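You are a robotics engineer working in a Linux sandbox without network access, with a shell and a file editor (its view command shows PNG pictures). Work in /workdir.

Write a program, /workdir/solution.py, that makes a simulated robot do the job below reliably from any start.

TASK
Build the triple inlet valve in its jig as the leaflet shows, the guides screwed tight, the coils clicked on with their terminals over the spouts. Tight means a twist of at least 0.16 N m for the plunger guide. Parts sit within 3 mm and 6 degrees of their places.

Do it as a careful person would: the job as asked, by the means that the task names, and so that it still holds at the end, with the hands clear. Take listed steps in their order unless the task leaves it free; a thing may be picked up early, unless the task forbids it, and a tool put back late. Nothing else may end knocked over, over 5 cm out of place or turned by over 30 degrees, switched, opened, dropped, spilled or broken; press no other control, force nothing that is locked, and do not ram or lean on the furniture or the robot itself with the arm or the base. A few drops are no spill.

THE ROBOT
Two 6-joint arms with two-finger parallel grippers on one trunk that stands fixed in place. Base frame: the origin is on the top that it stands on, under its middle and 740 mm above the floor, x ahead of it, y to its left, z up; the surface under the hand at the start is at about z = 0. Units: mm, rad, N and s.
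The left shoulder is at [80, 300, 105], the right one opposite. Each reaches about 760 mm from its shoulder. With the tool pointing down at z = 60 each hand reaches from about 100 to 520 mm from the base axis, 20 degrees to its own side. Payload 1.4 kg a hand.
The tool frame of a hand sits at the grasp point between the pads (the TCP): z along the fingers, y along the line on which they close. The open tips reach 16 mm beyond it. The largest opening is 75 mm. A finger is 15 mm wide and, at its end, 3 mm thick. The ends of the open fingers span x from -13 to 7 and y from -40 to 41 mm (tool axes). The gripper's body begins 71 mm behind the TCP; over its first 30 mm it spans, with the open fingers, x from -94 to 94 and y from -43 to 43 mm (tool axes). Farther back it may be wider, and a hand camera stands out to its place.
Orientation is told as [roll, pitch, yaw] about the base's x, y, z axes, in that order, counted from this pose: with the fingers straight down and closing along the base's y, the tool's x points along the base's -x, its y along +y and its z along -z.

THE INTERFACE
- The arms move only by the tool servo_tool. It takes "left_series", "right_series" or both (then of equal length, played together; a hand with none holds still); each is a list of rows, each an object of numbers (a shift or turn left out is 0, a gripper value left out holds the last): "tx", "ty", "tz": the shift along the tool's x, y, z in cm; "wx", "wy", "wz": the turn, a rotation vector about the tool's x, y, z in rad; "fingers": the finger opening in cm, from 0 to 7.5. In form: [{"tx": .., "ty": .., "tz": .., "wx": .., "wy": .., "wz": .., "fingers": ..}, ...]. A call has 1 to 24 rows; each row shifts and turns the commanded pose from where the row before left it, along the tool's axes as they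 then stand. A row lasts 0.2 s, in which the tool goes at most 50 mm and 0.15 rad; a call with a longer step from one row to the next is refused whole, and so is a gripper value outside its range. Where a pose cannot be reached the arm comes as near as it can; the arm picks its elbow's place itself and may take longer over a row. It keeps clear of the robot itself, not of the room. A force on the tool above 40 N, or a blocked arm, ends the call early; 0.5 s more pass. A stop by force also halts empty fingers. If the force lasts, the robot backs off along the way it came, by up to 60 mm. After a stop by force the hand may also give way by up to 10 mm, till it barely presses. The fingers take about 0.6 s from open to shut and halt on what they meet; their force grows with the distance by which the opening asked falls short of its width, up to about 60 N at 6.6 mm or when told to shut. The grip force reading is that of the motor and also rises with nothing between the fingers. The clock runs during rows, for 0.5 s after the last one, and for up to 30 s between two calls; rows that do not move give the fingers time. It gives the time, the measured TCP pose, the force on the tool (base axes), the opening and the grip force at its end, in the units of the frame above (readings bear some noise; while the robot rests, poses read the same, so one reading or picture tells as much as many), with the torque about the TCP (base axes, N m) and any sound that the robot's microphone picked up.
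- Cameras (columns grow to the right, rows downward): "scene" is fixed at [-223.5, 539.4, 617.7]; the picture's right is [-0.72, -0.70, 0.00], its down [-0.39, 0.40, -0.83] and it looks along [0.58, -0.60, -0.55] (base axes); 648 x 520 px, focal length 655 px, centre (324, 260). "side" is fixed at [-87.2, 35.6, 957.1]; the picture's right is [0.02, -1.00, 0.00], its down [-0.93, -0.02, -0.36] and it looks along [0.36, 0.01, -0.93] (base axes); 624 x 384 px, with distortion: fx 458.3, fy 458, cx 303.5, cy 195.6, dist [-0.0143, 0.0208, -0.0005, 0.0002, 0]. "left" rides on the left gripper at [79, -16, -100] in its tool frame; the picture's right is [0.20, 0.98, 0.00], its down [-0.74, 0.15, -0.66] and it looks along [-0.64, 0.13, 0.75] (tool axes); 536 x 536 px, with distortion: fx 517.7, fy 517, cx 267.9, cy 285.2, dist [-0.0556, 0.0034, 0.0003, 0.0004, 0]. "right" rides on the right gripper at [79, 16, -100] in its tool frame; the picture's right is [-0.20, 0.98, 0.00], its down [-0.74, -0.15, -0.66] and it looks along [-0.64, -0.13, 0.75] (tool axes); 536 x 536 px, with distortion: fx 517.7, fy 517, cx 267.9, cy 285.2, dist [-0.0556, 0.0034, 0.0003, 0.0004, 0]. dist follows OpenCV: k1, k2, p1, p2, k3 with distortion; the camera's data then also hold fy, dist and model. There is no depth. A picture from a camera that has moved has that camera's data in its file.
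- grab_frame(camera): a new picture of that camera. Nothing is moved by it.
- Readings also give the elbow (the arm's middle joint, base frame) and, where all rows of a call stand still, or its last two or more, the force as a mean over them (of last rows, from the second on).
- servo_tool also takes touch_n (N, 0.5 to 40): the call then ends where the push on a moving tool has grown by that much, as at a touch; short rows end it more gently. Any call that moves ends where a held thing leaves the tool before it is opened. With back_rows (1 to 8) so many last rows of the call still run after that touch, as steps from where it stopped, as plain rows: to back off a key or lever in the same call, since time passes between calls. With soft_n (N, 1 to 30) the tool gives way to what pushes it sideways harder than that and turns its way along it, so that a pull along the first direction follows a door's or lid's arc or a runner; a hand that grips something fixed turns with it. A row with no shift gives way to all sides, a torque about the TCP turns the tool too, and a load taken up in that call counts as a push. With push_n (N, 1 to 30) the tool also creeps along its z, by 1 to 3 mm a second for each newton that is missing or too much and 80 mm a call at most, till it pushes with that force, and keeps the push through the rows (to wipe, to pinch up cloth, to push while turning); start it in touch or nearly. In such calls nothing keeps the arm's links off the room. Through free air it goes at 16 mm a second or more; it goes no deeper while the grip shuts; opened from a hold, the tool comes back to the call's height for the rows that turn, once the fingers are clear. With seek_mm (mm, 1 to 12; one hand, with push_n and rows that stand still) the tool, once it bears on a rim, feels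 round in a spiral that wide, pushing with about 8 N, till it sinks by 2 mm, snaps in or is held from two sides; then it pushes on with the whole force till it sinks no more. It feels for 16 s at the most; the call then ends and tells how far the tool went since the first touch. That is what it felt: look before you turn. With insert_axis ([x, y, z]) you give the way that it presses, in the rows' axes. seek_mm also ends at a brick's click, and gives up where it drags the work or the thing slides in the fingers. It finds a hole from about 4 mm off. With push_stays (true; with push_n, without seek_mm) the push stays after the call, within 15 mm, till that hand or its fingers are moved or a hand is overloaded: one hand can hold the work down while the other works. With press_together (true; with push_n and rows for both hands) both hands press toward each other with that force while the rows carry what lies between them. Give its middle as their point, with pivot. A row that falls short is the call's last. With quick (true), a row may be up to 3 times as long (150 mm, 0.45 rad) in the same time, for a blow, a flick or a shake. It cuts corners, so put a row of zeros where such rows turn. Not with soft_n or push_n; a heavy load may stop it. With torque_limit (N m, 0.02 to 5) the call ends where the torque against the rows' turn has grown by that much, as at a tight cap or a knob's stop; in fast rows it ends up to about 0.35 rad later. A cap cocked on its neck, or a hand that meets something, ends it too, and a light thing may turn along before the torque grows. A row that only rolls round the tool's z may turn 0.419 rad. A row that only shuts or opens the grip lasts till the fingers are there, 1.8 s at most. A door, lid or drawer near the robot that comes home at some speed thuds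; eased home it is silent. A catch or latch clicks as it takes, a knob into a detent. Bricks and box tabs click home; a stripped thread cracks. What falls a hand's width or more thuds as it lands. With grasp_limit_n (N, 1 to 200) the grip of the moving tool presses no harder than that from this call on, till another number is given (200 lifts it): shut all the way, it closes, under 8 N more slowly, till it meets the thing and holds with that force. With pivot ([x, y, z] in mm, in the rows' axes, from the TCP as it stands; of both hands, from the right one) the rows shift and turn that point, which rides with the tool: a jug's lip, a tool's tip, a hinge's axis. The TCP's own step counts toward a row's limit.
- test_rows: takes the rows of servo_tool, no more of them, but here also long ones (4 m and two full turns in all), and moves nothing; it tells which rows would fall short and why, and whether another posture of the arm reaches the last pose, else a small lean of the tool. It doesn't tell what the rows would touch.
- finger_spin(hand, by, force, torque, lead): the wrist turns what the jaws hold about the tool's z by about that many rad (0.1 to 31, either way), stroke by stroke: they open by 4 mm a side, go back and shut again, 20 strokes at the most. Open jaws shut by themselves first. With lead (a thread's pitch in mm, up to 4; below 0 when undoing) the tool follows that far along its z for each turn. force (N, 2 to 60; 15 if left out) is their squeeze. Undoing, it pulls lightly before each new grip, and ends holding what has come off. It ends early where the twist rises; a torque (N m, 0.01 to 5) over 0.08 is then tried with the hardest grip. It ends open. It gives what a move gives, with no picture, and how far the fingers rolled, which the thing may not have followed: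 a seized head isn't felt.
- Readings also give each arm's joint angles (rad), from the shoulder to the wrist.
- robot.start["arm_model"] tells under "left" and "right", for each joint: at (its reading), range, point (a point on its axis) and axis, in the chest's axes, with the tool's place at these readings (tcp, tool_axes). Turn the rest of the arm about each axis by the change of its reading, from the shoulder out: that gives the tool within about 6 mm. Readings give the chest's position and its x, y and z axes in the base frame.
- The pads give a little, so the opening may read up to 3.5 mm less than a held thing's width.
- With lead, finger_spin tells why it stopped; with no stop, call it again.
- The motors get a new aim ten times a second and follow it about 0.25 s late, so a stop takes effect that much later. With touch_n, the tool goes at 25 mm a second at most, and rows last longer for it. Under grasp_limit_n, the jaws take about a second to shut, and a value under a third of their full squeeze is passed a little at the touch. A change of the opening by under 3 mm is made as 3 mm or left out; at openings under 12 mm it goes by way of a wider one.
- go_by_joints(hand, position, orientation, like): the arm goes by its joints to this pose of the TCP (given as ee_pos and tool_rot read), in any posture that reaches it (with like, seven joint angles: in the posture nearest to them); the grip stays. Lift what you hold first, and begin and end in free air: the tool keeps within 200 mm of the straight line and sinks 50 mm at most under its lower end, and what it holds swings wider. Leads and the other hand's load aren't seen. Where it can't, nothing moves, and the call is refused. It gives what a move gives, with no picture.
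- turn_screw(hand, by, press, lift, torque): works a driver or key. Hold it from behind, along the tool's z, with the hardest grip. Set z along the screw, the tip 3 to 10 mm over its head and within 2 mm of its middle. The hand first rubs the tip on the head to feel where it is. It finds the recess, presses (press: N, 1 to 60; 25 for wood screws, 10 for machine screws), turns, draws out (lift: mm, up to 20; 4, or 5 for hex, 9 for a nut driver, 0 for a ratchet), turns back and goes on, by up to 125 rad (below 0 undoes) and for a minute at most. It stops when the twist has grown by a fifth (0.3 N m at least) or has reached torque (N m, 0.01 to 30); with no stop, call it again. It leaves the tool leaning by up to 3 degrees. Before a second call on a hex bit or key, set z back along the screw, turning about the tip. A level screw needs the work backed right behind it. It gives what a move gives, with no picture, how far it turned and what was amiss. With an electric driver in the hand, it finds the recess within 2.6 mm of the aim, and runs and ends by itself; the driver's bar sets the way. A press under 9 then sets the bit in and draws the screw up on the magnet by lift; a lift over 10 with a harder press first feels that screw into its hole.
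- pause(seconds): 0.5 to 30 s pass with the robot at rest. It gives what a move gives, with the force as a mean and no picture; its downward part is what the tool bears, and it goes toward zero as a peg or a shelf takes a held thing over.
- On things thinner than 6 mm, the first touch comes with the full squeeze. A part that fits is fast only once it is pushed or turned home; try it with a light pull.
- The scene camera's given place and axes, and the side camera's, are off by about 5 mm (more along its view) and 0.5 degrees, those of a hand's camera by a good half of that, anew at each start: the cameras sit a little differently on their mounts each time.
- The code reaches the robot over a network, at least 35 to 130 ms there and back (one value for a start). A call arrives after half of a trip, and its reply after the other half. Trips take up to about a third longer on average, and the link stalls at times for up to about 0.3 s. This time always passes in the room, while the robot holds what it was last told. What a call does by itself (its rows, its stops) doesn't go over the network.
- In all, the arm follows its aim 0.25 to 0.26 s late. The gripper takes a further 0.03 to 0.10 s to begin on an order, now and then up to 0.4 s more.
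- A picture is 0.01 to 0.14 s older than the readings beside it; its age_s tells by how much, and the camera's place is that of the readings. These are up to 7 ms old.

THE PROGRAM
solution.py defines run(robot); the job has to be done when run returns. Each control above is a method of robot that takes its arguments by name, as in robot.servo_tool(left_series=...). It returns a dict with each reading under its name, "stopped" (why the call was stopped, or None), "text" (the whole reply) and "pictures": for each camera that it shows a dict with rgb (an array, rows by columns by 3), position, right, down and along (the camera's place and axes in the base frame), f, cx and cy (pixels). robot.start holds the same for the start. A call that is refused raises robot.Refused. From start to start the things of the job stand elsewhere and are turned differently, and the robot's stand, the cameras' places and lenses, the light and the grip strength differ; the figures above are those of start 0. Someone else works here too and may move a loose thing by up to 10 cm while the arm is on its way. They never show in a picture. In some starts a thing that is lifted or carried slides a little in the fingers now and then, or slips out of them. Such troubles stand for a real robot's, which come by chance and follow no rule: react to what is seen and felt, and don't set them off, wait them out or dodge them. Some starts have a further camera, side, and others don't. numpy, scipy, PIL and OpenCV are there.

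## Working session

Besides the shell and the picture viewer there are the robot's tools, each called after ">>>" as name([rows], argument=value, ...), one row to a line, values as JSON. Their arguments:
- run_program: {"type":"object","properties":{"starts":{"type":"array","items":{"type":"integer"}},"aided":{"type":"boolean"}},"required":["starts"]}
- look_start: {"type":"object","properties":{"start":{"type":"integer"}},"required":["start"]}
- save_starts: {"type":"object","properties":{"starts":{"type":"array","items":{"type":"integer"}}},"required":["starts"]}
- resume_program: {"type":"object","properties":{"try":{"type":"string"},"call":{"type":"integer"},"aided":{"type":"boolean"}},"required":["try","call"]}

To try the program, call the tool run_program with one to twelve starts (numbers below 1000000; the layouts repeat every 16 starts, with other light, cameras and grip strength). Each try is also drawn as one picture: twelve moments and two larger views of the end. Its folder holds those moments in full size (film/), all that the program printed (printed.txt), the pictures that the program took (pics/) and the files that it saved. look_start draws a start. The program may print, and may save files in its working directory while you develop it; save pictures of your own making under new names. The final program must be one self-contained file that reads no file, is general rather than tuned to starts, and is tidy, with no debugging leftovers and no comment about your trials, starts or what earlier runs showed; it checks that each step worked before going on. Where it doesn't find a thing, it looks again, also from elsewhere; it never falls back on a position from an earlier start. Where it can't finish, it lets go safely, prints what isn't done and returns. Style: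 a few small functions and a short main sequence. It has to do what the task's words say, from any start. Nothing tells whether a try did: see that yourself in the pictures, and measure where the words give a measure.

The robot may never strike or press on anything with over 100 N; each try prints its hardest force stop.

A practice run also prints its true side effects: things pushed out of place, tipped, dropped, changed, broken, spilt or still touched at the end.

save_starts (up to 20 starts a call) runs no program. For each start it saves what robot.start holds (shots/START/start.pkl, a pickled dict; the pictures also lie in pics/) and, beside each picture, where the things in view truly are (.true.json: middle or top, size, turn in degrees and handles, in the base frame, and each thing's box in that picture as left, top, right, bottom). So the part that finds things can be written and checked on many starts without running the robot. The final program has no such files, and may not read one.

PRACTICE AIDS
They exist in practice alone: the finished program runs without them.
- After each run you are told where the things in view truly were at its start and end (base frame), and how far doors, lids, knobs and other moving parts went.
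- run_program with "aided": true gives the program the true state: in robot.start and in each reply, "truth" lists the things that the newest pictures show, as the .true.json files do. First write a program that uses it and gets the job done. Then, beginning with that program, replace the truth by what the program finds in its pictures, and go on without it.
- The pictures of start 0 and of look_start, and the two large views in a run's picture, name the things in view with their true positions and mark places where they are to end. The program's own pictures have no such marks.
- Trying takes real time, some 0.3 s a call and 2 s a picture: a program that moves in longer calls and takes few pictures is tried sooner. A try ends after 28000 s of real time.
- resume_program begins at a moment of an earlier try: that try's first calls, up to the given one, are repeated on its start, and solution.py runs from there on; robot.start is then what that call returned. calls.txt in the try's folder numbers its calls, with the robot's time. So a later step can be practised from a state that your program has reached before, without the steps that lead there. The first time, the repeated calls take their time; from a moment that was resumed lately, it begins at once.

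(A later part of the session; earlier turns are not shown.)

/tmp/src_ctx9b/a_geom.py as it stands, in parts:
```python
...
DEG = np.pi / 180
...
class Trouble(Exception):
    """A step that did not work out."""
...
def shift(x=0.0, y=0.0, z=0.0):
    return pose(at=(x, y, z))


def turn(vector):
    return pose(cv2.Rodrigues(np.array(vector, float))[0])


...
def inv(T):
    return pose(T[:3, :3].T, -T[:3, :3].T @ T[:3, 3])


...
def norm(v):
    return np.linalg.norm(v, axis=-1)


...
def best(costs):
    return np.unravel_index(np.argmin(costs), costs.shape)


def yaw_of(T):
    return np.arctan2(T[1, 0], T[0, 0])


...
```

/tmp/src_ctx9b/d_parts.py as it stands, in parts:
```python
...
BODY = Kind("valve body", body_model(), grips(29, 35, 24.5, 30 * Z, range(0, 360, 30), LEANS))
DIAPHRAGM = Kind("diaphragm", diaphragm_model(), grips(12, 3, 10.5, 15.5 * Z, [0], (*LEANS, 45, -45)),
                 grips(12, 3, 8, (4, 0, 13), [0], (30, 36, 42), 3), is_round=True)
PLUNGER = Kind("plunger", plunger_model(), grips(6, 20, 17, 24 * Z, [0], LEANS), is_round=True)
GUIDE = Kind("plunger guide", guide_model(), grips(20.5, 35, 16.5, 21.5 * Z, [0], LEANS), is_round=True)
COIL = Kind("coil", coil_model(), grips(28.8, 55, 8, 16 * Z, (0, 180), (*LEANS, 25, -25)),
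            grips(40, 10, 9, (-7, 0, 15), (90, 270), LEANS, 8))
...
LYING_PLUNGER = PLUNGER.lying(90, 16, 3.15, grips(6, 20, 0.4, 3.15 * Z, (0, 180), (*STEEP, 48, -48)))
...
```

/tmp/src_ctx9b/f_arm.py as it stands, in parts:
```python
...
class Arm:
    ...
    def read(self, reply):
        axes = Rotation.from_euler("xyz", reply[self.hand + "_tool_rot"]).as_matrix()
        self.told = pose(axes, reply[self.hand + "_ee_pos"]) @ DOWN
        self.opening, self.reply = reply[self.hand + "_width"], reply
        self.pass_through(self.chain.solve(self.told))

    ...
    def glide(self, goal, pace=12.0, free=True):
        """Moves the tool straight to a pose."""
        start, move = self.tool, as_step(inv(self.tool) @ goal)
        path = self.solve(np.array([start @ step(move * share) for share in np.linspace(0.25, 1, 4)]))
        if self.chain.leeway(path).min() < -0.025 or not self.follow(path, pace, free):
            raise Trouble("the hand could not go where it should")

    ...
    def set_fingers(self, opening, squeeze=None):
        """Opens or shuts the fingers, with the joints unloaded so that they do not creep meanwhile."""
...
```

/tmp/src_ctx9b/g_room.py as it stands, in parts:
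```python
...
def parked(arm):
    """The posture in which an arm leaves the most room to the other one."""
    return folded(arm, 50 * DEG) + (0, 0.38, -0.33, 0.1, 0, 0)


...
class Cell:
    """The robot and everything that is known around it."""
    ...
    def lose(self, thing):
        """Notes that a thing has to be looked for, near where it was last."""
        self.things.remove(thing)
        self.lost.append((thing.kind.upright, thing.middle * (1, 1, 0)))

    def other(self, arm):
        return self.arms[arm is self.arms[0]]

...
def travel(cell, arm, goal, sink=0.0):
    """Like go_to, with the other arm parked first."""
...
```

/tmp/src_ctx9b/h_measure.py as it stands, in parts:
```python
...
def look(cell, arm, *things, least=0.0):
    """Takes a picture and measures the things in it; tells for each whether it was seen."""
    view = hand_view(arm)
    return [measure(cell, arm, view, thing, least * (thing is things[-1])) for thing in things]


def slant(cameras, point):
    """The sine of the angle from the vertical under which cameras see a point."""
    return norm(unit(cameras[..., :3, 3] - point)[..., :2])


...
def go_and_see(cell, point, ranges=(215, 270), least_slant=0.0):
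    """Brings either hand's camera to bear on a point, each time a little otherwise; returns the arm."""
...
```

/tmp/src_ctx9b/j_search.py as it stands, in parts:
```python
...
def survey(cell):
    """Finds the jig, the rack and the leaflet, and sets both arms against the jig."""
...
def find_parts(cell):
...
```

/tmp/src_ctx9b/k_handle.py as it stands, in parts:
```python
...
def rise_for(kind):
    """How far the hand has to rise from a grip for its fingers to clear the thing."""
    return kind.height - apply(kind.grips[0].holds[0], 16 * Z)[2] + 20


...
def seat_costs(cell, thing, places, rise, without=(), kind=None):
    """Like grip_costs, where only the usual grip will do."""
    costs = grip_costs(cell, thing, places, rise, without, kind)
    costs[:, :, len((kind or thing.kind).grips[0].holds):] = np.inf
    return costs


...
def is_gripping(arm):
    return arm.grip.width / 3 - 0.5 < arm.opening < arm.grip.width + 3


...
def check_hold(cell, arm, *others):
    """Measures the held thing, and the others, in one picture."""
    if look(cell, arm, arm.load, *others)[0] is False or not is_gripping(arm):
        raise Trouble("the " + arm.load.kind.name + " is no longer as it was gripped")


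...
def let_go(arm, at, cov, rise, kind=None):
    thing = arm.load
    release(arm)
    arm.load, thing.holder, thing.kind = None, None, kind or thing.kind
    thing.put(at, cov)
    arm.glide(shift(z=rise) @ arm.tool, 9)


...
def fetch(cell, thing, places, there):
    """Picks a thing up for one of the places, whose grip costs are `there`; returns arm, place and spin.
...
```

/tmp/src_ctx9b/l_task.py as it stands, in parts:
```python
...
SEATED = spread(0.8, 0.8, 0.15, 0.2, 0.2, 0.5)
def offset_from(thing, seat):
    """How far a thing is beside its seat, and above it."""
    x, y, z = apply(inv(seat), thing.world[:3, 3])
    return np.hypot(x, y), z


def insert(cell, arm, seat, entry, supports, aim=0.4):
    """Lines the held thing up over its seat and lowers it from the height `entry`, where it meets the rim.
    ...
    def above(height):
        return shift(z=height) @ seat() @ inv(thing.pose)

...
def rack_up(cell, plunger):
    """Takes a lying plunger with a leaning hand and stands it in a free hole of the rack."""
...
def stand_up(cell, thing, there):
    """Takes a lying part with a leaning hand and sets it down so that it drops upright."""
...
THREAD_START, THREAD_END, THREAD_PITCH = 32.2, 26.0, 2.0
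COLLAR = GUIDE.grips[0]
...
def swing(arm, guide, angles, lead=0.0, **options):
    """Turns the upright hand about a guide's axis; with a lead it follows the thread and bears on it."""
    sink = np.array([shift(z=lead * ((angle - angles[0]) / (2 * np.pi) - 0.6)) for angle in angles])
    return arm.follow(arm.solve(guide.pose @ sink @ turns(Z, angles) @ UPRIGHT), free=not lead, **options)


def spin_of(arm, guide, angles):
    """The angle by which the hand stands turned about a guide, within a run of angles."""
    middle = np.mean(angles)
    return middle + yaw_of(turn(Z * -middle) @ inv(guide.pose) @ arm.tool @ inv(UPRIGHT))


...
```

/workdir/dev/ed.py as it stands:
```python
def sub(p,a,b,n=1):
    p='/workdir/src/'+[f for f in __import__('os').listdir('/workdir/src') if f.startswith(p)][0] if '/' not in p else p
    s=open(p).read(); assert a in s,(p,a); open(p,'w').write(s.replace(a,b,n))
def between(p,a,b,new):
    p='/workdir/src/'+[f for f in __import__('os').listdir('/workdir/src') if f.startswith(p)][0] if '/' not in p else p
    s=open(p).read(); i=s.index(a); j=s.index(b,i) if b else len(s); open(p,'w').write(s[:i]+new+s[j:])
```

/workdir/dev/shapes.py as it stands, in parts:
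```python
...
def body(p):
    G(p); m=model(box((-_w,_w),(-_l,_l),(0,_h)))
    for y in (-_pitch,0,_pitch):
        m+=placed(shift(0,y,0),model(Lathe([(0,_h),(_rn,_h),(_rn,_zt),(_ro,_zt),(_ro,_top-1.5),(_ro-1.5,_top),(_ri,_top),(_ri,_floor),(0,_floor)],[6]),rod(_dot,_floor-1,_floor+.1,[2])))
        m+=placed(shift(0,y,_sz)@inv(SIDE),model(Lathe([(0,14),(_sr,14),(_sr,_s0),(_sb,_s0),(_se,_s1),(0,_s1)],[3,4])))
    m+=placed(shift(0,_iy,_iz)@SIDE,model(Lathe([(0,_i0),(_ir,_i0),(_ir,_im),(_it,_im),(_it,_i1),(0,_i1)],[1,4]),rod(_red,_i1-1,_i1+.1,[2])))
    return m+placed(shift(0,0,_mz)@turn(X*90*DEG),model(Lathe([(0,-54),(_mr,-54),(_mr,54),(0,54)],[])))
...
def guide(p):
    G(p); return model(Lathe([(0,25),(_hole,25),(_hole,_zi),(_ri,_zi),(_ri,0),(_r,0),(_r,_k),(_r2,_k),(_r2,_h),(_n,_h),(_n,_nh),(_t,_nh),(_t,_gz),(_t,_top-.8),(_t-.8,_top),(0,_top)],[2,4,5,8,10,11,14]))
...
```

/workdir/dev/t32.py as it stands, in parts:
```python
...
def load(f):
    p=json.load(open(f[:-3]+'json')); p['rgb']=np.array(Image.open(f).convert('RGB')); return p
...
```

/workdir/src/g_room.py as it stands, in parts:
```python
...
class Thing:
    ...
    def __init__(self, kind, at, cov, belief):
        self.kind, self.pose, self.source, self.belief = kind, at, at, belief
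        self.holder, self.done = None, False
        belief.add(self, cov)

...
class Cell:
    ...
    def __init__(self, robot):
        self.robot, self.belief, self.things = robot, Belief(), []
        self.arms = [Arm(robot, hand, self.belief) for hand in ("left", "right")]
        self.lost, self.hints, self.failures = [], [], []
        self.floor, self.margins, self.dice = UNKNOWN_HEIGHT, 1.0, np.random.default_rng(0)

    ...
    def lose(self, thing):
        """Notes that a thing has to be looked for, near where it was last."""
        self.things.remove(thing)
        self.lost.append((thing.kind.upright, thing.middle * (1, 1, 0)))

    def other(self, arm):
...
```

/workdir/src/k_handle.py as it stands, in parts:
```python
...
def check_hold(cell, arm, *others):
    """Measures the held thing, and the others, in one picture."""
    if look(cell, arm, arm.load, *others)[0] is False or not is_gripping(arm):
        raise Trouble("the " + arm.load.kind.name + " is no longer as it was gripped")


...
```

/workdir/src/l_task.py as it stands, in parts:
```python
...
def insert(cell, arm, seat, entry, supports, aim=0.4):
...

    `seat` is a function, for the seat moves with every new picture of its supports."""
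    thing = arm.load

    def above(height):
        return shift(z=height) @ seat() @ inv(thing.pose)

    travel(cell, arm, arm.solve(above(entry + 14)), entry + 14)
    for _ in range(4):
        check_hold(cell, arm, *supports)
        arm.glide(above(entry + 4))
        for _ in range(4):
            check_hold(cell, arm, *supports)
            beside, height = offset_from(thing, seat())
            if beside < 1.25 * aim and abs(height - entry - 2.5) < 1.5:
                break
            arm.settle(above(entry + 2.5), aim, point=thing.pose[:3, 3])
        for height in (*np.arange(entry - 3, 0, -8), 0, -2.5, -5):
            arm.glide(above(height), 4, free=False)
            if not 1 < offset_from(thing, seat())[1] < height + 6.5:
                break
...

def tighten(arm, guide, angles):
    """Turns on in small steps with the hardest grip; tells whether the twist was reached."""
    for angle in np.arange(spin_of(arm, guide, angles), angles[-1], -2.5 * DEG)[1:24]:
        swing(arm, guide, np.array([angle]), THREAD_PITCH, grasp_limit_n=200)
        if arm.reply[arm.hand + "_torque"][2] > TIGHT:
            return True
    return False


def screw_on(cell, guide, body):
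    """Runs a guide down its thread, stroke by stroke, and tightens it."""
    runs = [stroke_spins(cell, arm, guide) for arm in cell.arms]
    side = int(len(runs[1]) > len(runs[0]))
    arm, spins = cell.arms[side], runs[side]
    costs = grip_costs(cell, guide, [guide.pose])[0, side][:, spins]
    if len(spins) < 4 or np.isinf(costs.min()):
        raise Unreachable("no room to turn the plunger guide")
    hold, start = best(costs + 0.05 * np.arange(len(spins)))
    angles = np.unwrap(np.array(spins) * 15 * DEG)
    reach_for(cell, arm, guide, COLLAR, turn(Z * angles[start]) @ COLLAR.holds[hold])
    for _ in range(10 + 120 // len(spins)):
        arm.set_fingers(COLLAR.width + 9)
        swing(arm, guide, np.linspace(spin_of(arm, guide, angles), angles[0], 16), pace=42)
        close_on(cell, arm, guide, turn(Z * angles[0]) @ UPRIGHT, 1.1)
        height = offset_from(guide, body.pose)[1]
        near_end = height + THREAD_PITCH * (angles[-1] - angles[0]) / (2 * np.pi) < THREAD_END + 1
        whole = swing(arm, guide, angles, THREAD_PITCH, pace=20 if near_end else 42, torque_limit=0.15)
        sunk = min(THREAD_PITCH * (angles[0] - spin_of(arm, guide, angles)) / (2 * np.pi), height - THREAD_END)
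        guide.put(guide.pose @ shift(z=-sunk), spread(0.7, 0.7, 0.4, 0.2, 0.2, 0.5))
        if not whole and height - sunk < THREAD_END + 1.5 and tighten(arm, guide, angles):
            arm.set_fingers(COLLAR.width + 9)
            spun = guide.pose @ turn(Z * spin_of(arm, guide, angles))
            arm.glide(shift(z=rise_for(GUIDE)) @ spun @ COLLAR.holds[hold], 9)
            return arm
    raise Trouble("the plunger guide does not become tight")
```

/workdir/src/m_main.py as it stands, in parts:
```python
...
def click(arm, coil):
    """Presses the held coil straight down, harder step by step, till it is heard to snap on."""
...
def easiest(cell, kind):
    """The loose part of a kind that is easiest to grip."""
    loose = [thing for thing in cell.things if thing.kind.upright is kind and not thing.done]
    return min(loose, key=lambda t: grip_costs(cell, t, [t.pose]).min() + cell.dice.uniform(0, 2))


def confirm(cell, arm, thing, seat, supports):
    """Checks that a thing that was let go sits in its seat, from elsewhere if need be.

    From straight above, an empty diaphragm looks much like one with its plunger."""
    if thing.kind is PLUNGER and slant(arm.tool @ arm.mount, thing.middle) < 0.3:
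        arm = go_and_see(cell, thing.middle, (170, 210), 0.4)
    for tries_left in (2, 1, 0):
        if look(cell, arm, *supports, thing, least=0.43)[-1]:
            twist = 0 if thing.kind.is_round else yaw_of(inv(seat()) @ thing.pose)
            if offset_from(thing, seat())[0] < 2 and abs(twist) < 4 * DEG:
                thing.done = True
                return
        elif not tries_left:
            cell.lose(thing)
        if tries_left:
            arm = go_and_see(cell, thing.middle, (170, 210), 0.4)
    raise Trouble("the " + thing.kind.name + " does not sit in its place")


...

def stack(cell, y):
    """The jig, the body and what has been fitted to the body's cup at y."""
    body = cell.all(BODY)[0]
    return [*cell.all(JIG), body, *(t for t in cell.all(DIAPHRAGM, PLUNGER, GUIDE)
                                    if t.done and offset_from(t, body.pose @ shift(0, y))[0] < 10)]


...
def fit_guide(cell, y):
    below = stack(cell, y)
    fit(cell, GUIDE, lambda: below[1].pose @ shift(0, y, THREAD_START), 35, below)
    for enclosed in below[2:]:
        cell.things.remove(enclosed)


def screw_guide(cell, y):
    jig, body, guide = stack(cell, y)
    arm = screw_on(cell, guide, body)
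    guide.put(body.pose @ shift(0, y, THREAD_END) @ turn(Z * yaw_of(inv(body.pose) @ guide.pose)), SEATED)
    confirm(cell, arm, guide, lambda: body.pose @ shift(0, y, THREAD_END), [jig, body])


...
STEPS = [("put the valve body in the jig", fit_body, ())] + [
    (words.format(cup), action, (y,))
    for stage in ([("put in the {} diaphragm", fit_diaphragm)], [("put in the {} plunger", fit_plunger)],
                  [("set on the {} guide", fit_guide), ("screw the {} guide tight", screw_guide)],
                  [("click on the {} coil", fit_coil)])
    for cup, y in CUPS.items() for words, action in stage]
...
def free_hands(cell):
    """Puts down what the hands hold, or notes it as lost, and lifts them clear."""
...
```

```bash
cd /workdir; cat > dev/t38.py <<'E'
import glob,re,collections
C=collections.Counter(); bad=[]
for d in sorted(glob.glob('/workdir/runs/04[2-7]_*')):
    st=None; ph=None; k=0
    try: L=open(d+'/log.txt').read().split('\n')
    except: continue
    for l in L:
        m=re.search(r'STEP (\w+)',l)
        if m: st=m[1]; ph=None
        m=re.search(r'\] +(insert|let_go|confirm|fetch|free_hands|find_parts|screw_on)',l)
        if m: ph=m[1]; k=0
        if ph=='insert':
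            if re.search(r'see .*\* ',l): k+=1
            m=re.search(r'see (diaphragm|plunger g|plunger|valve bod|jig) (ok|NO|out)(?: s=([\d.]+))?',l)
            if m:
                C[st,m[1],m[2],'first' if k==1 else 'later']+=1
                if m[2]=='NO': bad.append((d[-12:],l[:6],st,m[1],m[3],k))
for k in sorted(C): print(k,C[k])
G=collections.defaultdict(list)
for b in bad: G[b[0],b[2],b[3]].append((b[1][1:5].strip(),b[4],b[5]))
for k,v in G.items(): print(k,v[:5])
E
python3 dev/t38.py | cut -c1-190; cat src/j_search.py
```

```text
('fit_body', 'jig', 'ok', 'first') 53
('fit_body', 'jig', 'ok', 'later') 194
('fit_coil', 'jig', 'ok', 'first') 153
('fit_coil', 'jig', 'ok', 'later') 559
('fit_coil', 'plunger g', 'NO', 'later') 4
('fit_coil', 'plunger g', 'ok', 'first') 153
('fit_coil', 'plunger g', 'ok', 'later') 555
('fit_coil', 'valve bod', 'ok', 'first') 152
('fit_coil', 'valve bod', 'ok', 'later') 558
('fit_diaphragm', 'jig', 'ok', 'first') 161
('fit_diaphragm', 'jig', 'ok', 'later') 591
('fit_diaphragm', 'valve bod', 'ok', 'first') 161
('fit_diaphragm', 'valve bod', 'ok', 'later') 591
('fit_guide', 'diaphragm', 'NO', 'first') 1
('fit_guide', 'diaphragm', 'NO', 'later') 3
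('fit_guide', 'diaphragm', 'ok', 'first') 153
('fit_guide', 'diaphragm', 'ok', 'later') 411
('fit_guide', 'diaphragm', 'out', 'later') 160
('fit_guide', 'jig', 'NO', 'later') 1
('fit_guide', 'jig', 'ok', 'first') 154
('fit_guide', 'jig', 'ok', 'later') 573
('fit_guide', 'plunger', 'NO', 'first') 6
('fit_guide', 'plunger', 'NO', 'later') 4
('fit_guide', 'plunger', 'ok', 'first') 102
('fit_guide', 'plunger', 'ok', 'later') 15
('fit_guide', 'plunger', 'out', 'first') 46
('fit_guide', 'plunger', 'out', 'later') 555
('fit_guide', 'valve bod', 'ok', 'first') 154
('fit_guide', 'valve bod', 'ok', 'later') 574
('fit_plunger', 'diaphragm', 'NO', 'later') 3
('fit_plunger', 'diaphragm', 'ok', 'first') 156
('fit_plunger', 'diaphragm', 'ok', 'later') 523
('fit_plunger', 'jig', 'ok', 'first') 156
('fit_plunger', 'jig', 'ok', 'later') 526
('fit_plunger', 'valve bod', 'ok', 'first') 156
('fit_plunger', 'valve bod', 'ok', 'later') 526
('043_start392', 'fit_coil', 'plunger g') [('1038', '0.39', 2)]
('043_start424', 'fit_guide', 'plunger') [('701', '0.21', 1), ('703', '0.09', 2), ('706', '0.10', 3), ('713', '0.09', 4)]
('043_start424', 'fit_coil', 'plunger g') [('912', '0.40', 4)]
('044_start352', 'fit_guide', 'plunger') [('685', '0.25', 1)]
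('044_start366', 'fit_guide', 'diaphragm') [('651', '0.18', 5)]
('045_start353', 'fit_plunger', 'diaphragm') [('302', '0.37', 2), ('304', '0.39', 3), ('307', '0.37', 4)]
('045_start353', 'fit_guide', 'plunger') [('579', '0.22', 1)]
('045_start369', 'fit_guide', 'jig') [('359', '0.58', 4)]
('045_start375', 'fit_guide', 'plunger') [('507', '0.22', 4)]
('047_start451', 'fit_guide', 'diaphragm') [('690', '0.24', 1), ('692', '0.26', 2), ('695', '0.29', 3)]
('047_start451', 'fit_guide', 'plunger') [('690', '0.01', 1)]
('047_start455', 'fit_coil', 'plunger g') [('706', '0.40', 3)]
('047_start458', 'fit_guide', 'plunger') [('481', '0.29', 1), ('603', '0.26', 1)]
('047_start459', 'fit_coil', 'plunger g') [('677', '0.39', 2)]
# ---------------------------------------------------------------- taking stock

ROUGHLY = spread(12, 12, 0.2, 0.1, 0.1, 2.5)
IN_RACK = spread(1, 1, 0.2, 1.5, 1.5, 1)
JIG_LABEL = ("yellow", 0.3, beads((-42, -40, 8), (-42, 40, 8), 20)[:, :3])
RACK_SPINE = ("dark", 0.5, beads((-50, 0, 8), (50, 0, 8), 20)[:, :3])
FIXTURES = ((JIG, [*edge_marks(JIG, 8), JIG_LABEL], (120, 420), 0.4),
            (RACK, [*edge_marks(RACK, 8), RACK_SPINE], (120, 420), 0.4),
            (LEAFLET, edge_marks(LEAFLET, 8), (400, 730), 0.1))


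def find_fixtures(cell):
    """Swings the folded arms about till the fixed cameras show the fixtures; returns poses and pictures."""
    views, mounts = [fixed_views(cell)], {arm: [] for arm in cell.arms}
    for swing in (0, 105, 50, -25, 80, 25):
        for arm in cell.arms:
            arm.set_fingers(75)
            if not arm.follow([folded(arm, swing * DEG)], 42):
                raise Trouble("the arm was stopped on its way")
            mounts[arm].append(fit_mount(arm))
        views.append(fixed_views(cell))
        found = [max((locate(camera, marks, xs, (-420, 420)) for camera in zip(*views)), key=first)
                 for _, marks, xs, _ in FIXTURES if len(views) > 3]
        if found and all(score > least for (score, _), (*_, least) in zip(found, FIXTURES)):
            for arm in cell.arms:
                score, arm.mount = max(mounts[arm], key=first)
                if score < 0.55:
                    raise Trouble("the " + arm.hand + " hand's camera does not show its fingers")
            return [at for _, at in found], [view for some in views for view in some]
    raise Trouble("the jig, the rack or the leaflet is not in sight")


def survey(cell):
    """Finds the jig, the rack and the leaflet, and sets both arms against the jig."""
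    places, views = find_fixtures(cell)
    jig, rack, _ = (cell.add(kind, at, ROUGHLY) for (kind, *_), at in zip(FIXTURES, places))
    for arm in cell.arms:
        calibrate(cell, arm, jig)
    cell.belief.pin(jig)
    for least in np.linspace(0.72, 0.45, 12):
        with contextlib.suppress(Trouble):
            if look(cell, go_and_see(cell, rack.middle, (250, 280)), jig, rack, least=least)[1]:
                break
    else:
        raise Trouble("the rack is not seen by the hands")
    cell.lost = [(kind, jig.middle * (1, 1, 0)) for kind in (BODY, *3 * (DIAPHRAGM, PLUNGER, GUIDE, COIL))]
    cell.hints = [blob for view in views for blob in blobs(cell, view, (BODY, DIAPHRAGM, GUIDE, COIL), 14)]


def rack_holes(cell):
    return [rack.pose @ shift(x, 0, 5) for rack in cell.all(RACK) for x in (-40, 0, 40)]


def floor_under(cell, place):
    return RACK.height * any(rack.distance(np.r_[place[:2], 5])[0] < 0 for rack in cell.all(RACK))


def flat_poses(cell, rest, place):
    """The poses in which a part may rest near a place, on the table or on the rack."""
    return [shift(*place[:2], z) @ turn(Z * yaw * DEG) @ shift(*-rest.middle[:2])
            for z in {floor_under(cell, near) for near in place + 12 * RIM}
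            for yaw in np.arange(0, 360, 360 if rest.is_round else 7.5)]


def askew_poses(cell, rest, at):
    """The like, with their covariances, for a part that leans on something or a plunger in a hole's mouth."""
    holes = [hole for hole in rack_holes(cell) if rest.upright is PLUNGER and norm((hole - at)[:2, 3]) < 30]
    return ([(rest, at @ shift(z=2) @ turn(Y * tilt * DEG), spread(6, 6, 3, 4, 8, 10))
             for tilt in (-10, 0, 10) if rest is not PLUNGER]
            + [(PLUNGER, hole @ shift(z=5) @ spin @ turn(Y * 18 * DEG), spread(0.7, 0.7, 2, 8, 8, 1))
               for hole in holes for spin in PLUNGER.spins[::2]])


def suits_plunger(view, at):
    """Whether the picture gleams where a plunger would have its head, and is no lighter at its black band."""
    band, beyond = sample(view, view.rgb.mean(2), apply(at, [2.5 * Z, 31.7 * Z]))
    return band < 1.3 * beyond and sample(view, colours(view)["light"], apply(at, 2 * RIM + 29.5 * Z)).max() > 0.5


def identify(cell, arm, view, kind, place, lead):
    """Tries the ways in which a part may lie near a place; keeps the best if it fits, by `lead` better than others."""
    thing, camera = cell.add(kind, shift(*place), ON_TABLE), view.pose
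    screens = screens_for(cell, arm, thing, camera)
    pixels_per_mm = view.K[0, 0] / norm(place - camera[:3, 3])

    def slid(rest, at, reach=12 + kind.size / 4):
        return slide(view, rest.parts, inv(camera) @ at, reach * pixels_per_mm, screens)

    def tried(rest, at, cov=None):
        start = slid(rest, at) if cov is None else slid(rest, at, 3)
        fit, _, score = refine(view, rest.parts, start[1], inv(camera) @ at,
                               spread(15, 15, 1.5, 0.7, 0.7, 10) if cov is None else cov, screens, (4, 3, 2, 1, 1))
        fit = camera @ fit
        score *= kind is not PLUNGER or suits_plunger(view, fit @ rest.lie)
        if cov is not None:
            return score, rest, fit
        floor = floor_under(cell, apply(fit, rest.middle))
        return score * (abs(floor - at[2, 3]) < 1), rest, shift(z=floor) @ level(fit)

    fits = []
    for rest in kind.rests:
        poses = sorted(flat_poses(cell, rest, place), key=lambda at: -slid(rest, at)[0])
        found = [tried(rest, at) for at in poses[:5]]
        flipped = max(found, key=first)[2] @ shift(*rest.middle) @ turn(Z * np.pi) @ shift(*-rest.middle)
        fits += found + ([] if rest.is_round else [tried(rest, flipped)])
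    score, thing.kind, at = max(fits, key=first)
    rivals = [other for other, rest, there in fits if rest is not thing.kind
              or not rest.is_round and abs(yaw_of(inv(at) @ there)) > 0.5]
    thing.put(at, spread(4, 4, 0.2, 0.2, 0.2, 3))
    askew = max((tried(*one) for one in askew_poses(cell, thing.kind, at)), key=first, default=[0])
    if askew[0] > score + 0.08:
        thing.kind = askew[1]
        thing.put(askew[2], spread(4, 4, 2, 3, 3, 3))
    least = max(max(rivals, default=0) + lead, 0.42)
    return keep_if_seen(cell, arm, view, thing, least if max(score, askew[0]) > 0.2 else np.inf)


def keep_if_seen(cell, arm, view, thing, least):
    """Strikes a newly added part off the list of lost ones if the picture bears it out."""
    if measure(cell, arm, view, thing, least):
        del cell.lost[[kind for kind, _ in cell.lost].index(thing.kind.upright)]
        return True
    cell.things.remove(thing)
    return False


def is_wanted(cell, kind, place):
    """Whether a part of this kind is lost, and the place not that of a known one."""
    apart, over = 6 if kind is PLUNGER else 14, place * (1, 1, 0) + np.outer((4, 12, 20), Z)
    return kind in dict(cell.lost) and all(thing.distance(over).min() > apart * (thing.kind.upright is kind)
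                                           for thing in cell.things if thing.kind.grips)


def search_at(cell, point):
    """Looks at a point and takes stock of the lost parts round it; returns a test for what was well in sight."""
    arm = go_and_see(cell, point + 12 * Z)
    view = hand_view(arm)
    past_robot = copy.copy(view)
    past_robot.screened = view.screened | covered(view, robot_hulls(cell, arm))
    for thing in cell.all(JIG, RACK, LEAFLET):
        measure(cell, arm, past_robot, thing)
    view.pose = past_robot.pose = arm.tool @ arm.mount

    def in_sight(place, size=25):
        rim = apply(inv(view.pose), place + 12 * Z + 0.8 * size * RIM)
        return norm(place - point) < 30 or (past_robot.shows(view.project(rim)).all() and norm(rim).max() < 370)

    for hole in rack_holes(cell):
        if is_wanted(cell, PLUNGER, hole[:3, 3]) and in_sight(hole[:3, 3], PLUNGER.size):
            keep_if_seen(cell, arm, view, cell.add(PLUNGER, hole, IN_RACK), 0.43)
    cell.hints = [(kind, place) for kind, place in cell.hints if not in_sight(place, kind.size)]
    for kind in BLOBS:
        sought = kind in dict(cell.lost) and (kind is not PLUNGER or len(dict(cell.lost)) == 1)
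        holes = [hole[:3, 3] for hole in rack_holes(cell) if kind is PLUNGER and in_sight(hole[:3, 3])]
        for place in holes + [place for _, place in blobs(cell, past_robot, [kind], 4)] if sought else ():
            failures = sum(norm(place - failed) < 25 for failed in cell.failures)
            if is_wanted(cell, kind, place) and failures < 3:
                if in_sight(place, kind.size) and not identify(cell, arm, view, kind, place, 0.05 - 0.018 * failures):
                    cell.failures.append(place)
                cell.hints.append((kind, place))
    return in_sight


def comb_table(cell):
    """Looks for the lost parts: where colour blobs hint at them, and then all over the table."""
    unseen = [place * (1, 1, 0) for place in TABLE[25::22, 10::22].reshape(-1, 3)]
    cell.hints += 9 * [(PLUNGER, hole[:3, 3]) for hole in rack_holes(cell)]
    cell.hints += cell.lost
    cell.failures, cell.floor = [], UNKNOWN_HEIGHT
    while cell.lost and unseen:
        hints = [place for kind, place in cell.hints if is_wanted(cell, kind, place)]
        if hints:
            point = max(hints, key=lambda place: np.sum(norm(hints - place) < 30))
        else:
            point = min(unseen, key=lambda place: norm(place - cell.lost[0][1]))
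        try:
            in_sight = search_at(cell, point)
        except Unreachable:
            cell.hints = [hint for hint in cell.hints if norm(hint[1] - point) > 30]
            unseen = [place for place in unseen if norm(place - point) > 30]
        else:
            unseen = [place for place in unseen if not in_sight(place)]


def find_parts(cell):
    for _ in range(2):
        if cell.lost:
            comb_table(cell)
    if cell.lost:
        raise Missing("a " + cell.lost[0][0].name + " is nowhere to be seen")
    cell.floor, cell.hints = 0.0, []
```

```bash
cd /workdir; grep -n "^\[ 1\(3[4-9]\|4[0-9]\) " runs/047_start449/log.txt | cut -c1-420; cat dev/x_full.py; cat dev/x_log.py | cut -c1-200 | sed -n 60,120p
```

```text
154:[ 136   357s]      see diaphragm ok s=0.66  (-1.4 -1.2 1.4 -0.0 0.1 -0.0)
155:[ 137   358s]      glide [347. 205.  41.] err (0.7 -0.0 1.3 -0.1 -0.2 -0.0) F [-0.6, -0.1, 1.2]
156:[ 138   360s]      see diaphragm ok s=0.63  (0.0 0.1 1.0 0.0 -0.1 0.0)
157:[ 139   361s]      glide [347. 205.  26.] err (0.8 -0.2 1.2 -0.2 -0.4 -0.1) F [0.5, -0.7, 1.1]
158:[ 139   361s]   close_on left diaphragm@[346. 205.  10.]
159:[ 140   362s]      see diaphragm ok s=0.63  (-0.3 -0.0 0.6 0.0 -0.0 -0.0)
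160:[ 141   363s]      settle (0.9 -0.3 1.2 -0.2 -0.4 -0.1) -> (-0.3 0.2 -0.3 -0.0 0.2 -0.1) 1
161:[ 142   366s]       >> servo_tool {'grasp_limit_n': 3} stopped in row 3 (left hand): the force on the tool passed its limit at 40 N (the readings are from after the stop); the commanded pose is now the measured one stops so far: 1, the hardest at 40 N | stopped in row 3 (left hand): the force on the tool passed its limit at 40 N (the readings are from after the stop); the commanded pose is now the measured one
162:[ 143   367s]       >> servo_tool {'grasp_limit_n': 3} None stops so far: 1, the hardest at 40 N
163:[ 143   367s]      fingers 0 -> 6.7 7.3 crept [2.37 0.7  2.46]
164:[ 144   369s]       >> servo_tool {} None stops so far: 1, the hardest at 40 N
165:[ 144   369s]      fingers 27.4 -> 27.7 0.1 crept [-0.1  0.1  0.1]
166:[ 145   370s]      see diaphragm ok s=0.63  (1.0 1.3 -0.3 0.1 -0.1 0.0)
167:[ 146   371s]       >> servo_tool {} None stops so far: 1, the hardest at 40 N
168:[ 147   372s]       >> servo_tool {} None stops so far: 1, the hardest at 40 N
169:[ 148   373s]       >> servo_tool {} None stops so far: 1, the hardest at 40 N
170:[ 148   373s]      settle (1.4 -0.2 2.2 0.2 -0.3 -0.2) -> (-0.5 0.3 0.3 0.3 0.2 0.1) 3
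171:[ 149   376s]       >> servo_tool {'grasp_limit_n': 3} None stops so far: 1, the hardest at 40 N
172:[ 149   376s]      fingers 0 -> 8.1 2.9 crept [-0.05 -0.32 -0.3 ]
for n in 'survey calibrate find_parts search_at'.split(): traced(n)
_id=identify
def identify(cell,arm,view,kind,place,lead):
    n=len(cell.belief.owners); t0=time.time(); r=_id(cell,arm,view,kind,place,lead); t=cell.belief.owners[n]; cam=arm.tool@arm.mount
    note('identify',kind.name,place.round(),r,f'{time.time()-t0:.1f}s',sorted({f'{s:.2f}@{kind.rests.index(k)}:{np.degrees(yaw_of(a)):.0f}' for s,k,a in t.fits})[::-1]); return r
def report(cell):
    T={}
    for t in cell.robot.start['truth']: T[(t['name'],*t['centre'])]=t
    for th in cell.things:
        c=[t for t in T.values() if t['name']==th.kind.name]
        if not c: note('REPORT',th.kind.name,th.middle.round(),round(np.degrees(yaw_of(th.pose)),1)); continue
        t=min(c,key=lambda t:norm(th.middle-t['centre'])); note('REPORT',th.kind.name,th.middle.round(),(th.middle-t['centre']).round(),'' if th.kind.is_round else round((np.degrees(yaw_of(th.pose))-t['yaw']-(0 if th.kind is LYING_GUIDE else 90)+180)%360-180))

for n in 'reach_for close_on pick let_go set_down fetch stand_up insert screw_on tighten click rack_up confirm free_hands put_away comb_table'.split(): traced(n)
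_off=offset_from
def offset_from(thing,seat):
    r=_off(thing,seat)
    if sys._getframe(1).f_code.co_name in('insert','confirm','screw_on'): note('   offset',(thing.world-seat)[:3,3],f'yaw {np.degrees(yaw_of(inv(seat)@thing.world)):.1f}')
    return r
import sys
_swing=swing
def swing(arm,guide,angles,*a,**k):
    r=_swing(arm,guide,angles,*a,**k); note('   swing',np.degrees(angles[[0,-1]]).round(),r,'tq',arm.reply[arm.hand+'_torque'],'F',arm.reply[arm.hand+'_force'],arm.opening); return r
_persist=persist
def persist(cell,action,arguments):
    note('STEP',action.__name__,arguments); _S['cell']=cell; checkpoint(cell,action.__name__); r=_persist(cell,action,arguments); return r
_run=run
def run(robot):
  global Cell,survey,STEPS
  try:
    if RESUME:
        cell=restore(robot,*RESUME); Cell=lambda r:cell; survey=lambda c:None; STEPS=STEPS[getattr(cell,'stepno',0):]; _run(cell.robot)
    else: _run(Spy(robot))
  except Exception: note(traceback.format_exc()); print('CRASH')
  note('END',__import__('resource').getrusage(0).ru_maxrss//1024,'MB')
_p2=persist
def persist(cell,action,arguments):
    cell.stepno=getattr(cell,'stepno',0); r=_p2(cell,action,arguments); cell.stepno+=1; return r
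_follow=Arm.follow
def _fo(self,path,*a,**k):
    q=self.q; r=_follow(self,path,*a,**k)
    if not r and 'out of reach' in self.reply['text']: note('FOLLOW failed',q,'->',np.array(path),'at',self.q,self.reply[self.hand+'_joint angles'])
    return r
Arm.follow=_fo
    globals()[name]=g
def truth_things(cell):
    T={}
    for t in cell.robot.start['truth']: T[(t['name'],*t['centre'])]=t
    pl=np.array([t['centre'] for t in T.values() if t['name']=='plunger']); c=pl.mean(0)
    cell.add(JIG,shift(c[0]-10,c[1]+165),np.eye(6)*1e-10); cell.add(RACK,shift(c[0],c[1]),spread(5,5,.1,.1,.1,2))
    for t in T.values():
        P=shift(*t['centre'][:2])@turn(Z*(t['yaw']+90)*DEG); n=t['name']
        if n=='leaflet': cell.add(LEAFLET,P,ON_TABLE)
        elif n=='plunger': cell.add(PLUNGER,P@shift(z=5),spread(5,5,.3,1,1,1))
        elif n=='plunger guide': cell.add(LYING_GUIDE,P@turn(Z*-90*DEG)@shift(-17.5),ON_TABLE)
        elif n=='coil': cell.add(COIL,P@shift(7),ON_TABLE)
        elif n=='diaphragm': cell.add(DIAPHRAGM,P,ON_TABLE)
        else: cell.add(BODY,P@shift(1),ON_TABLE)
def say_truth(cell,*names):
    for cam in ('side',): cell.robot.grab_frame(camera=cam)
    j=cell.all(JIG)[0].pose[:3,3]
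    note('TRUTH',[(t['name'],t['centre'],t['yaw'],t['tilt']) for t in _S['truth'] if t['name'] in names and abs(t['centre'][0]-j[0])<40 and abs(t['centre'][1]-j[1])<90])
import io,base64,zlib
_names={id(v):k for k,v in list(globals().items()) if isinstance(v,(Kind,type)) and (isinstance(v,Kind) or k in('Cell','Arm','Thing','Belief','Chain'))}
_names.update({id(g):f'{k}.grips[{i}]' for k,v in list(globals().items()) if isinstance(v,Kind) for i,g in enumerate(v.grips)})
for k,v in list(globals().items()):
    if isinstance(v,Kind):
        for j,r in enumerate(v.rests): _names.setdefault(id(r),f'{k}.rests[{j}]'); [_names.setdefault(id(g),f'{k}.rests[{j}].grips[{i}]') for i,g in enumerate(r.grips)]
class _P(pickle.Pickler):
    def persistent_id(s,o): return 'robot' if isinstance(o,Spy) else _names.get(id(o))
def checkpoint(cell,tag):
    for t in cell.belief.owners: t.fit=t.fits=None
    for a in cell.arms: a.reply={k:v for k,v in a.reply.items() if k!='pictures'}
    try: _P(open(f'state_{_S["n"]}.pkl','wb')).dump(cell); note('CHECKPOINT',tag)
    except Exception as e: note('no checkpoint',e)
def restore(robot,text,n):
    spy=Spy(robot); _S['n']=n
    class U(pickle.Unpickler):
        def persistent_load(s,k): return spy if k=='robot' else eval(k,globals())
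    return U(io.BytesIO(zlib.decompress(base64.b64decode(text)))).load()
```

```bash
cd /workdir; cp -r src /tmp/src_ctx10a; cat dev/ed.py; cat > /tmp/e1.py <<'E'
exec(open('/workdir/dev/ed.py').read())
sub('g',"self.holder, self.done = None, False","self.holder, self.done, self.covers = None, False, []")
sub('g',"self.lost, self.hints, self.failures = [], [], []","self.lost, self.hints, self.failures, self.results = [], [], [], {}")
sub('g','''        self.things.remove(thing)
        self.lost.append''','''        self.things.remove(thing)
        self.things, thing.done = self.things + thing.covers, False
        self.lost.append''')
sub('k','''    """Measures the held thing, and the others, in one picture."""
    if look(cell, arm, arm.load, *others)[0] is False or not is_gripping(arm):
        raise Trouble("the " + arm.load.kind.name + " is no longer as it was gripped")
''','''    """Measures the held thing, and the others, in one picture; returns the kinds that are missed among those."""
    held, *seen = look(cell, arm, arm.load, *others)
    if held is False or not is_gripping(arm):
        raise Trouble("the " + arm.load.kind.name + " is no longer as it was gripped")
    return {other.kind for other, is_there in zip(others, seen) if is_there is False}
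''')
sub('l','''    for _ in range(4):
        check_hold(cell, arm, *supports)
        arm.glide(above(entry + 4))
''','''    for _ in range(4):
        if check_hold(cell, arm, *supports) & {BODY, DIAPHRAGM}:
            raise Trouble("a part under the " + thing.kind.name + " is gone")
        arm.glide(above(entry + 4))
''')
sub('l','''        if not whole and height - sunk < THREAD_END + 1.5 and tighten(arm, guide, angles):
            arm.set_fingers(COLLAR.width + 9)
            spun = guide.pose @ turn(Z * spin_of(arm, guide, angles))
            arm.glide(shift(z=rise_for(GUIDE)) @ spun @ COLLAR.holds[hold], 9)
''','''        if not whole and is_gripping(arm) and height - sunk < THREAD_END + 1.5 and tighten(arm, guide, angles):
            hold, end = best(costs + abs(angles - spin_of(arm, guide, angles)))
            swing_back(arm, guide, angles, end)
            arm.glide(shift(z=rise_for(GUIDE)) @ guide.pose @ turn(Z * angles[end]) @ COLLAR.holds[hold], 9)
''')
sub('l','''        arm.set_fingers(COLLAR.width + 9)
        swing(arm, guide, np.linspace(spin_of(arm, guide, angles), angles[0], 16), pace=42)
''','''        swing_back(arm, guide, angles, 0)
''')
sub('l','''def tighten(''','''def swing_back(arm, guide, angles, which):
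    """Turns the opened hand about a guide, to one of the angles."""
    arm.set_fingers(COLLAR.width + 9)
    swing(arm, guide, np.linspace(spin_of(arm, guide, angles), angles[which], 16), pace=42)


def tighten(''')
E
python3 /tmp/e1.py; sed -n 1,200p src/m_main.py | head -5
```

```text
def sub(p,a,b,n=1):
    p='/workdir/src/'+[f for f in __import__('os').listdir('/workdir/src') if f.startswith(p)][0] if '/' not in p else p
    s=open(p).read(); assert a in s,(p,a); open(p,'w').write(s.replace(a,b,n))
def between(p,a,b,new):
    p='/workdir/src/'+[f for f in __import__('os').listdir('/workdir/src') if f.startswith(p)][0] if '/' not in p else p
    s=open(p).read(); i=s.index(a); j=s.index(b,i) if b else len(s); open(p,'w').write(s[:i]+new+s[j:])
STIFFNESS = np.array([80, 80, 80, 20, 10, 10.0])  # N m / rad


def click(arm, coil):
    """Presses the held coil straight down, harder step by step, till it is heard to snap on."""
```

```bash
cd /workdir; cat > /tmp/e2.py <<'E'
exec(open('/workdir/dev/ed.py').read())
between('m','def confirm(','def stack(','''def confirm(cell, thing, seat, supports, arm=None):
    """Checks that a thing sits in its seat, from where the arm is or from elsewhere.

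    From straight above, an empty diaphragm looks much like one with its plunger."""
    if not arm or thing.kind is PLUNGER and slant(arm.tool @ arm.mount, thing.middle) < 0.3:
        arm = go_and_see(cell, thing.middle, (170, 210), 0.4)
    for tries_left in (2, 1, 0):
        if look(cell, arm, *supports, thing, least=0.43)[-1]:
            twist = 0 if thing.kind.is_round else yaw_of(inv(seat()) @ thing.pose)
            if offset_from(thing, seat())[0] < 2 and abs(twist) < 4 * DEG:
                thing.done = True
                return thing
        elif not tries_left:
            cell.lose(thing)
        if tries_left:
            arm = go_and_see(cell, thing.middle, (170, 210), 0.4)
    raise Trouble("the " + thing.kind.name + " does not sit in its place")


def fit(cell, kind, seat, entry, supports):
    """Makes sure that the uppermost support is still there, puts a part on it and checks that; returns the part."""
    *lower, top = supports
    if top.kind in (BODY, DIAPHRAGM, PLUNGER):
        confirm(cell, top, lambda: top.pose, lower)
    thing = easiest(cell, kind)
    there = seat_costs(cell, thing, [seat()], entry + 14, supports, kind)
    if thing.kind is LYING_PLUNGER:
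        rack_up(cell, thing)
    elif thing.kind is not kind:
        stand_up(cell, thing, there)
    arm, _, spin = fetch(cell, thing, [seat()], there)
    arm.snapped = False
    insert(cell, arm, lambda: seat() @ spin, entry, supports)
    if kind is COIL:
        click(arm, thing)
    let_go(arm, seat() @ spin, SEATED, rise_for(kind))
    return confirm(cell, thing, seat, supports, arm)


''')
for k in 'BODY DIAPHRAGM PLUNGER COIL'.split(): sub('m',f'    fit(cell, {k},',f'    return fit(cell, {k},')
sub('m','''    fit(cell, GUIDE, lambda: below[1].pose @ shift(0, y, THREAD_START), 35, below)
    for enclosed in below[2:]:
        cell.things.remove(enclosed)
''','''    guide = fit(cell, GUIDE, lambda: below[1].pose @ shift(0, y, THREAD_START), 35, below)
    guide.covers = below[2:]
    cell.things = [thing for thing in cell.things if thing not in guide.covers]
    return guide
''')
sub('m','    confirm(cell, arm, guide, lambda: body.pose @ shift(0, y, THREAD_END), [jig, body])','    return confirm(cell, guide, lambda: body.pose @ shift(0, y, THREAD_END), [jig, body], arm)')
between('m','def persist(',None,'''def undone(cell):
    """The steps that have not been done, or whose parts have left their places since."""
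    return [task for task in STEPS if task not in cell.results or not cell.results[task].done]


def persist(cell, goal):
    """Does a step, and before it any that has come undone.

    After a mishap it frees the hands, finds the parts again and starts the step otherwise."""
    cell.margins, patience = 1.0, 8.0
    for arm in cell.arms:
        arm.shunned = []
    while goal in undone(cell):
        task = _, action, arguments = undone(cell)[0]
        try:
            find_parts(cell)
            cell.results[task] = action(cell, *arguments)
            continue
        except Unreachable as trouble:
            cell.margins, patience, reason = 0.5 * cell.margins, patience - 1 / 16, trouble
        except Trouble as trouble:
            patience, reason = 0 if isinstance(trouble, Missing) else patience - 1, trouble
            for arm in cell.arms:
                if norm(arm.q - parked(arm)) > 0.2:
                    arm.shunned.append((arm.q, 0.33, 35))
        free_hands(cell)
        if patience <= 0:
            raise reason


def run(robot):
    cell = Cell(robot)
    try:
        survey(cell)
        for task in STEPS:
            persist(cell, task)
    except (Trouble, robot.Refused) as trouble:
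        print(f"Stopped, as {trouble}. Not done:", "; ".join(words for words, *_ in undone(cell)))
    for arm in cell.arms:
        with contextlib.suppress(Trouble):
            travel(cell, arm, parked(arm))
''')
E
python3 /tmp/e2.py; awk 'length>120' src/*.py; sed -n 1,58p dev/x_log.py | cut -c1-220
```

```text
LYING_GUIDE=GUIDE.rests[1]
import pickle,time,os,traceback
np.set_printoptions(suppress=True,precision=2,linewidth=200)
_f=open('log.txt','w'); _t0=time.time(); _S=dict(n=0,pic=0,truth=None,clock=0,depth=0); os.makedirs('o',exist_ok=True)
def note(*a): print(f"[{_S['n']:4d} {time.time()-_t0:5.0f}s]"+' '*_S['depth'],*a,file=_f,flush=True)
def six(v): return '('+' '.join(f'{x:.1f}' for x in np.r_[v[:3],np.degrees(v[3:])])+')'
class Spy:
    def __init__(s,r): s.r=r; s.start=r.start; s.Refused=r.Refused
    def __getattr__(s,k):
        def f(**a):
            r=getattr(s.r,k)(**a); _S['n']+=1
            if r.get('truth'): _S['truth']=r['truth']
            if k=='grab_frame': _S['raw']=r['pictures'][a['camera']]
            else:
                extra=[l for l in r['text'].split('\n') if not l.startswith(('left_','right_','chest','clock','truth')) and l.strip() and 'joints allow' not in l]
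                if k=='test_rows': note('   test_rows',(r['text'].split('(row')[1][:75] if '(row' in r['text'] else 'ok'))
                elif r.get('stopped') or extra: note('   >>',k,{x:y for x,y in a.items() if 'series' not in x},r.get('stopped'),' | '.join(extra)[:330])
            return r
        return f
_measure=measure
def measure(cell,arm,view,thing,*a,**k):
    thing.fit=None; ok=_measure(cell,arm,view,thing,*a,**k)
    if not hasattr(view,'im'):
        view.im=cv2.resize(np.uint8(255*(view.rgb[:,:,::-1]/255).clip(0,1)**.7),None,fx=1.5,fy=1.5,interpolation=cv2.INTER_CUBIC); view.n=_S['n']; view.keep=[]
    if thing.fit:
        fit,score,ch,doubt,m,scr=thing.fit
        note(f"  see {thing.kind.name[:9]}{'*' if thing.holder else ''} {'ok' if ok else 'NO'} s={score:.2f} {'WIDE' if doubt else ''}",six(ch))
        for p in view.outline(thing.parts,fit,scr,gap=4)[1]: cv2.circle(view.im,tuple(np.int32((p*1.5+.25)*16)),13,(255,0,255) if ok else (0,0,255),-1,cv2.LINE_AA,4)
        view.keep.append((thing.kind.name,thing.kind.upright.rests.index(thing.kind),bool(thing.holder),fit,score,ok))
        cv2.imwrite(f'o/{view.n:04d}.jpg',view.im[::-1,::-1],[1,88])
        pickle.dump(dict(pic={**_S['raw'],'rgb':cv2.imencode('.jpg',_S['raw']['rgb'],[1,95])[1]},fits=view.keep,mount=arm.mount,opening=arm.opening,hand=arm.hand,tool=arm.tool),open(f'o/{view.n:04d}.pkl','wb'))
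    else: note('  see',thing.kind.name,'out of view')
    return ok
_settle=Arm.settle
def _s(self,goal,*a,**k):
    n=_S['n']; e=lambda:six(np.r_[apply(self.tool,k.get('point',(0,0,16)))-apply(goal,k.get('point',(0,0,16))),as_step(self.tool@inv(goal))[3:]]); e0=e()
    r=_settle(self,goal,*a,**k); note('  settle',e0,'->',e(),_S['n']-n); return r
Arm.settle=_s
_glide=Arm.glide
def _g(self,goal,*a,**k):
    r=_glide(self,goal,*a,**k); note('  glide',goal[:3,3].round(0),'err',six(np.r_[self.tool[:3,3]-goal[:3,3],as_step(self.tool@inv(goal))[3:]]),'F',self.reply[self.hand+'_force']); return r
Arm.glide=_g
_sf=Arm.set_fingers
def _sf2(self,o,*a,**k):
    p=self.tool[:3,3]; r=_sf(self,o,*a,**k); note('  fingers',o,'->',self.opening,self.reply[self.hand+'_grip_force'],'crept',self.tool[:3,3]-p); return r
Arm.set_fingers=_sf2
def _d(x):
    if isinstance(x,Thing): return f'{x.kind.name}@{x.middle.round(0)}'
    if isinstance(x,Arm): return x.hand
    if isinstance(x,(str,int,float)): return str(x)[:12]
    if isinstance(x,np.ndarray) and x.shape==(6,): return str(x)
    return ''
def traced(name):
    f=globals()[name]
    def g(*a,**k):
        note(name,*filter(None,map(_d,a))); _S['depth']+=1
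        try: return f(*a,**k)
        except Trouble as e: note('!! TROUBLE in',name,':',e); raise
```

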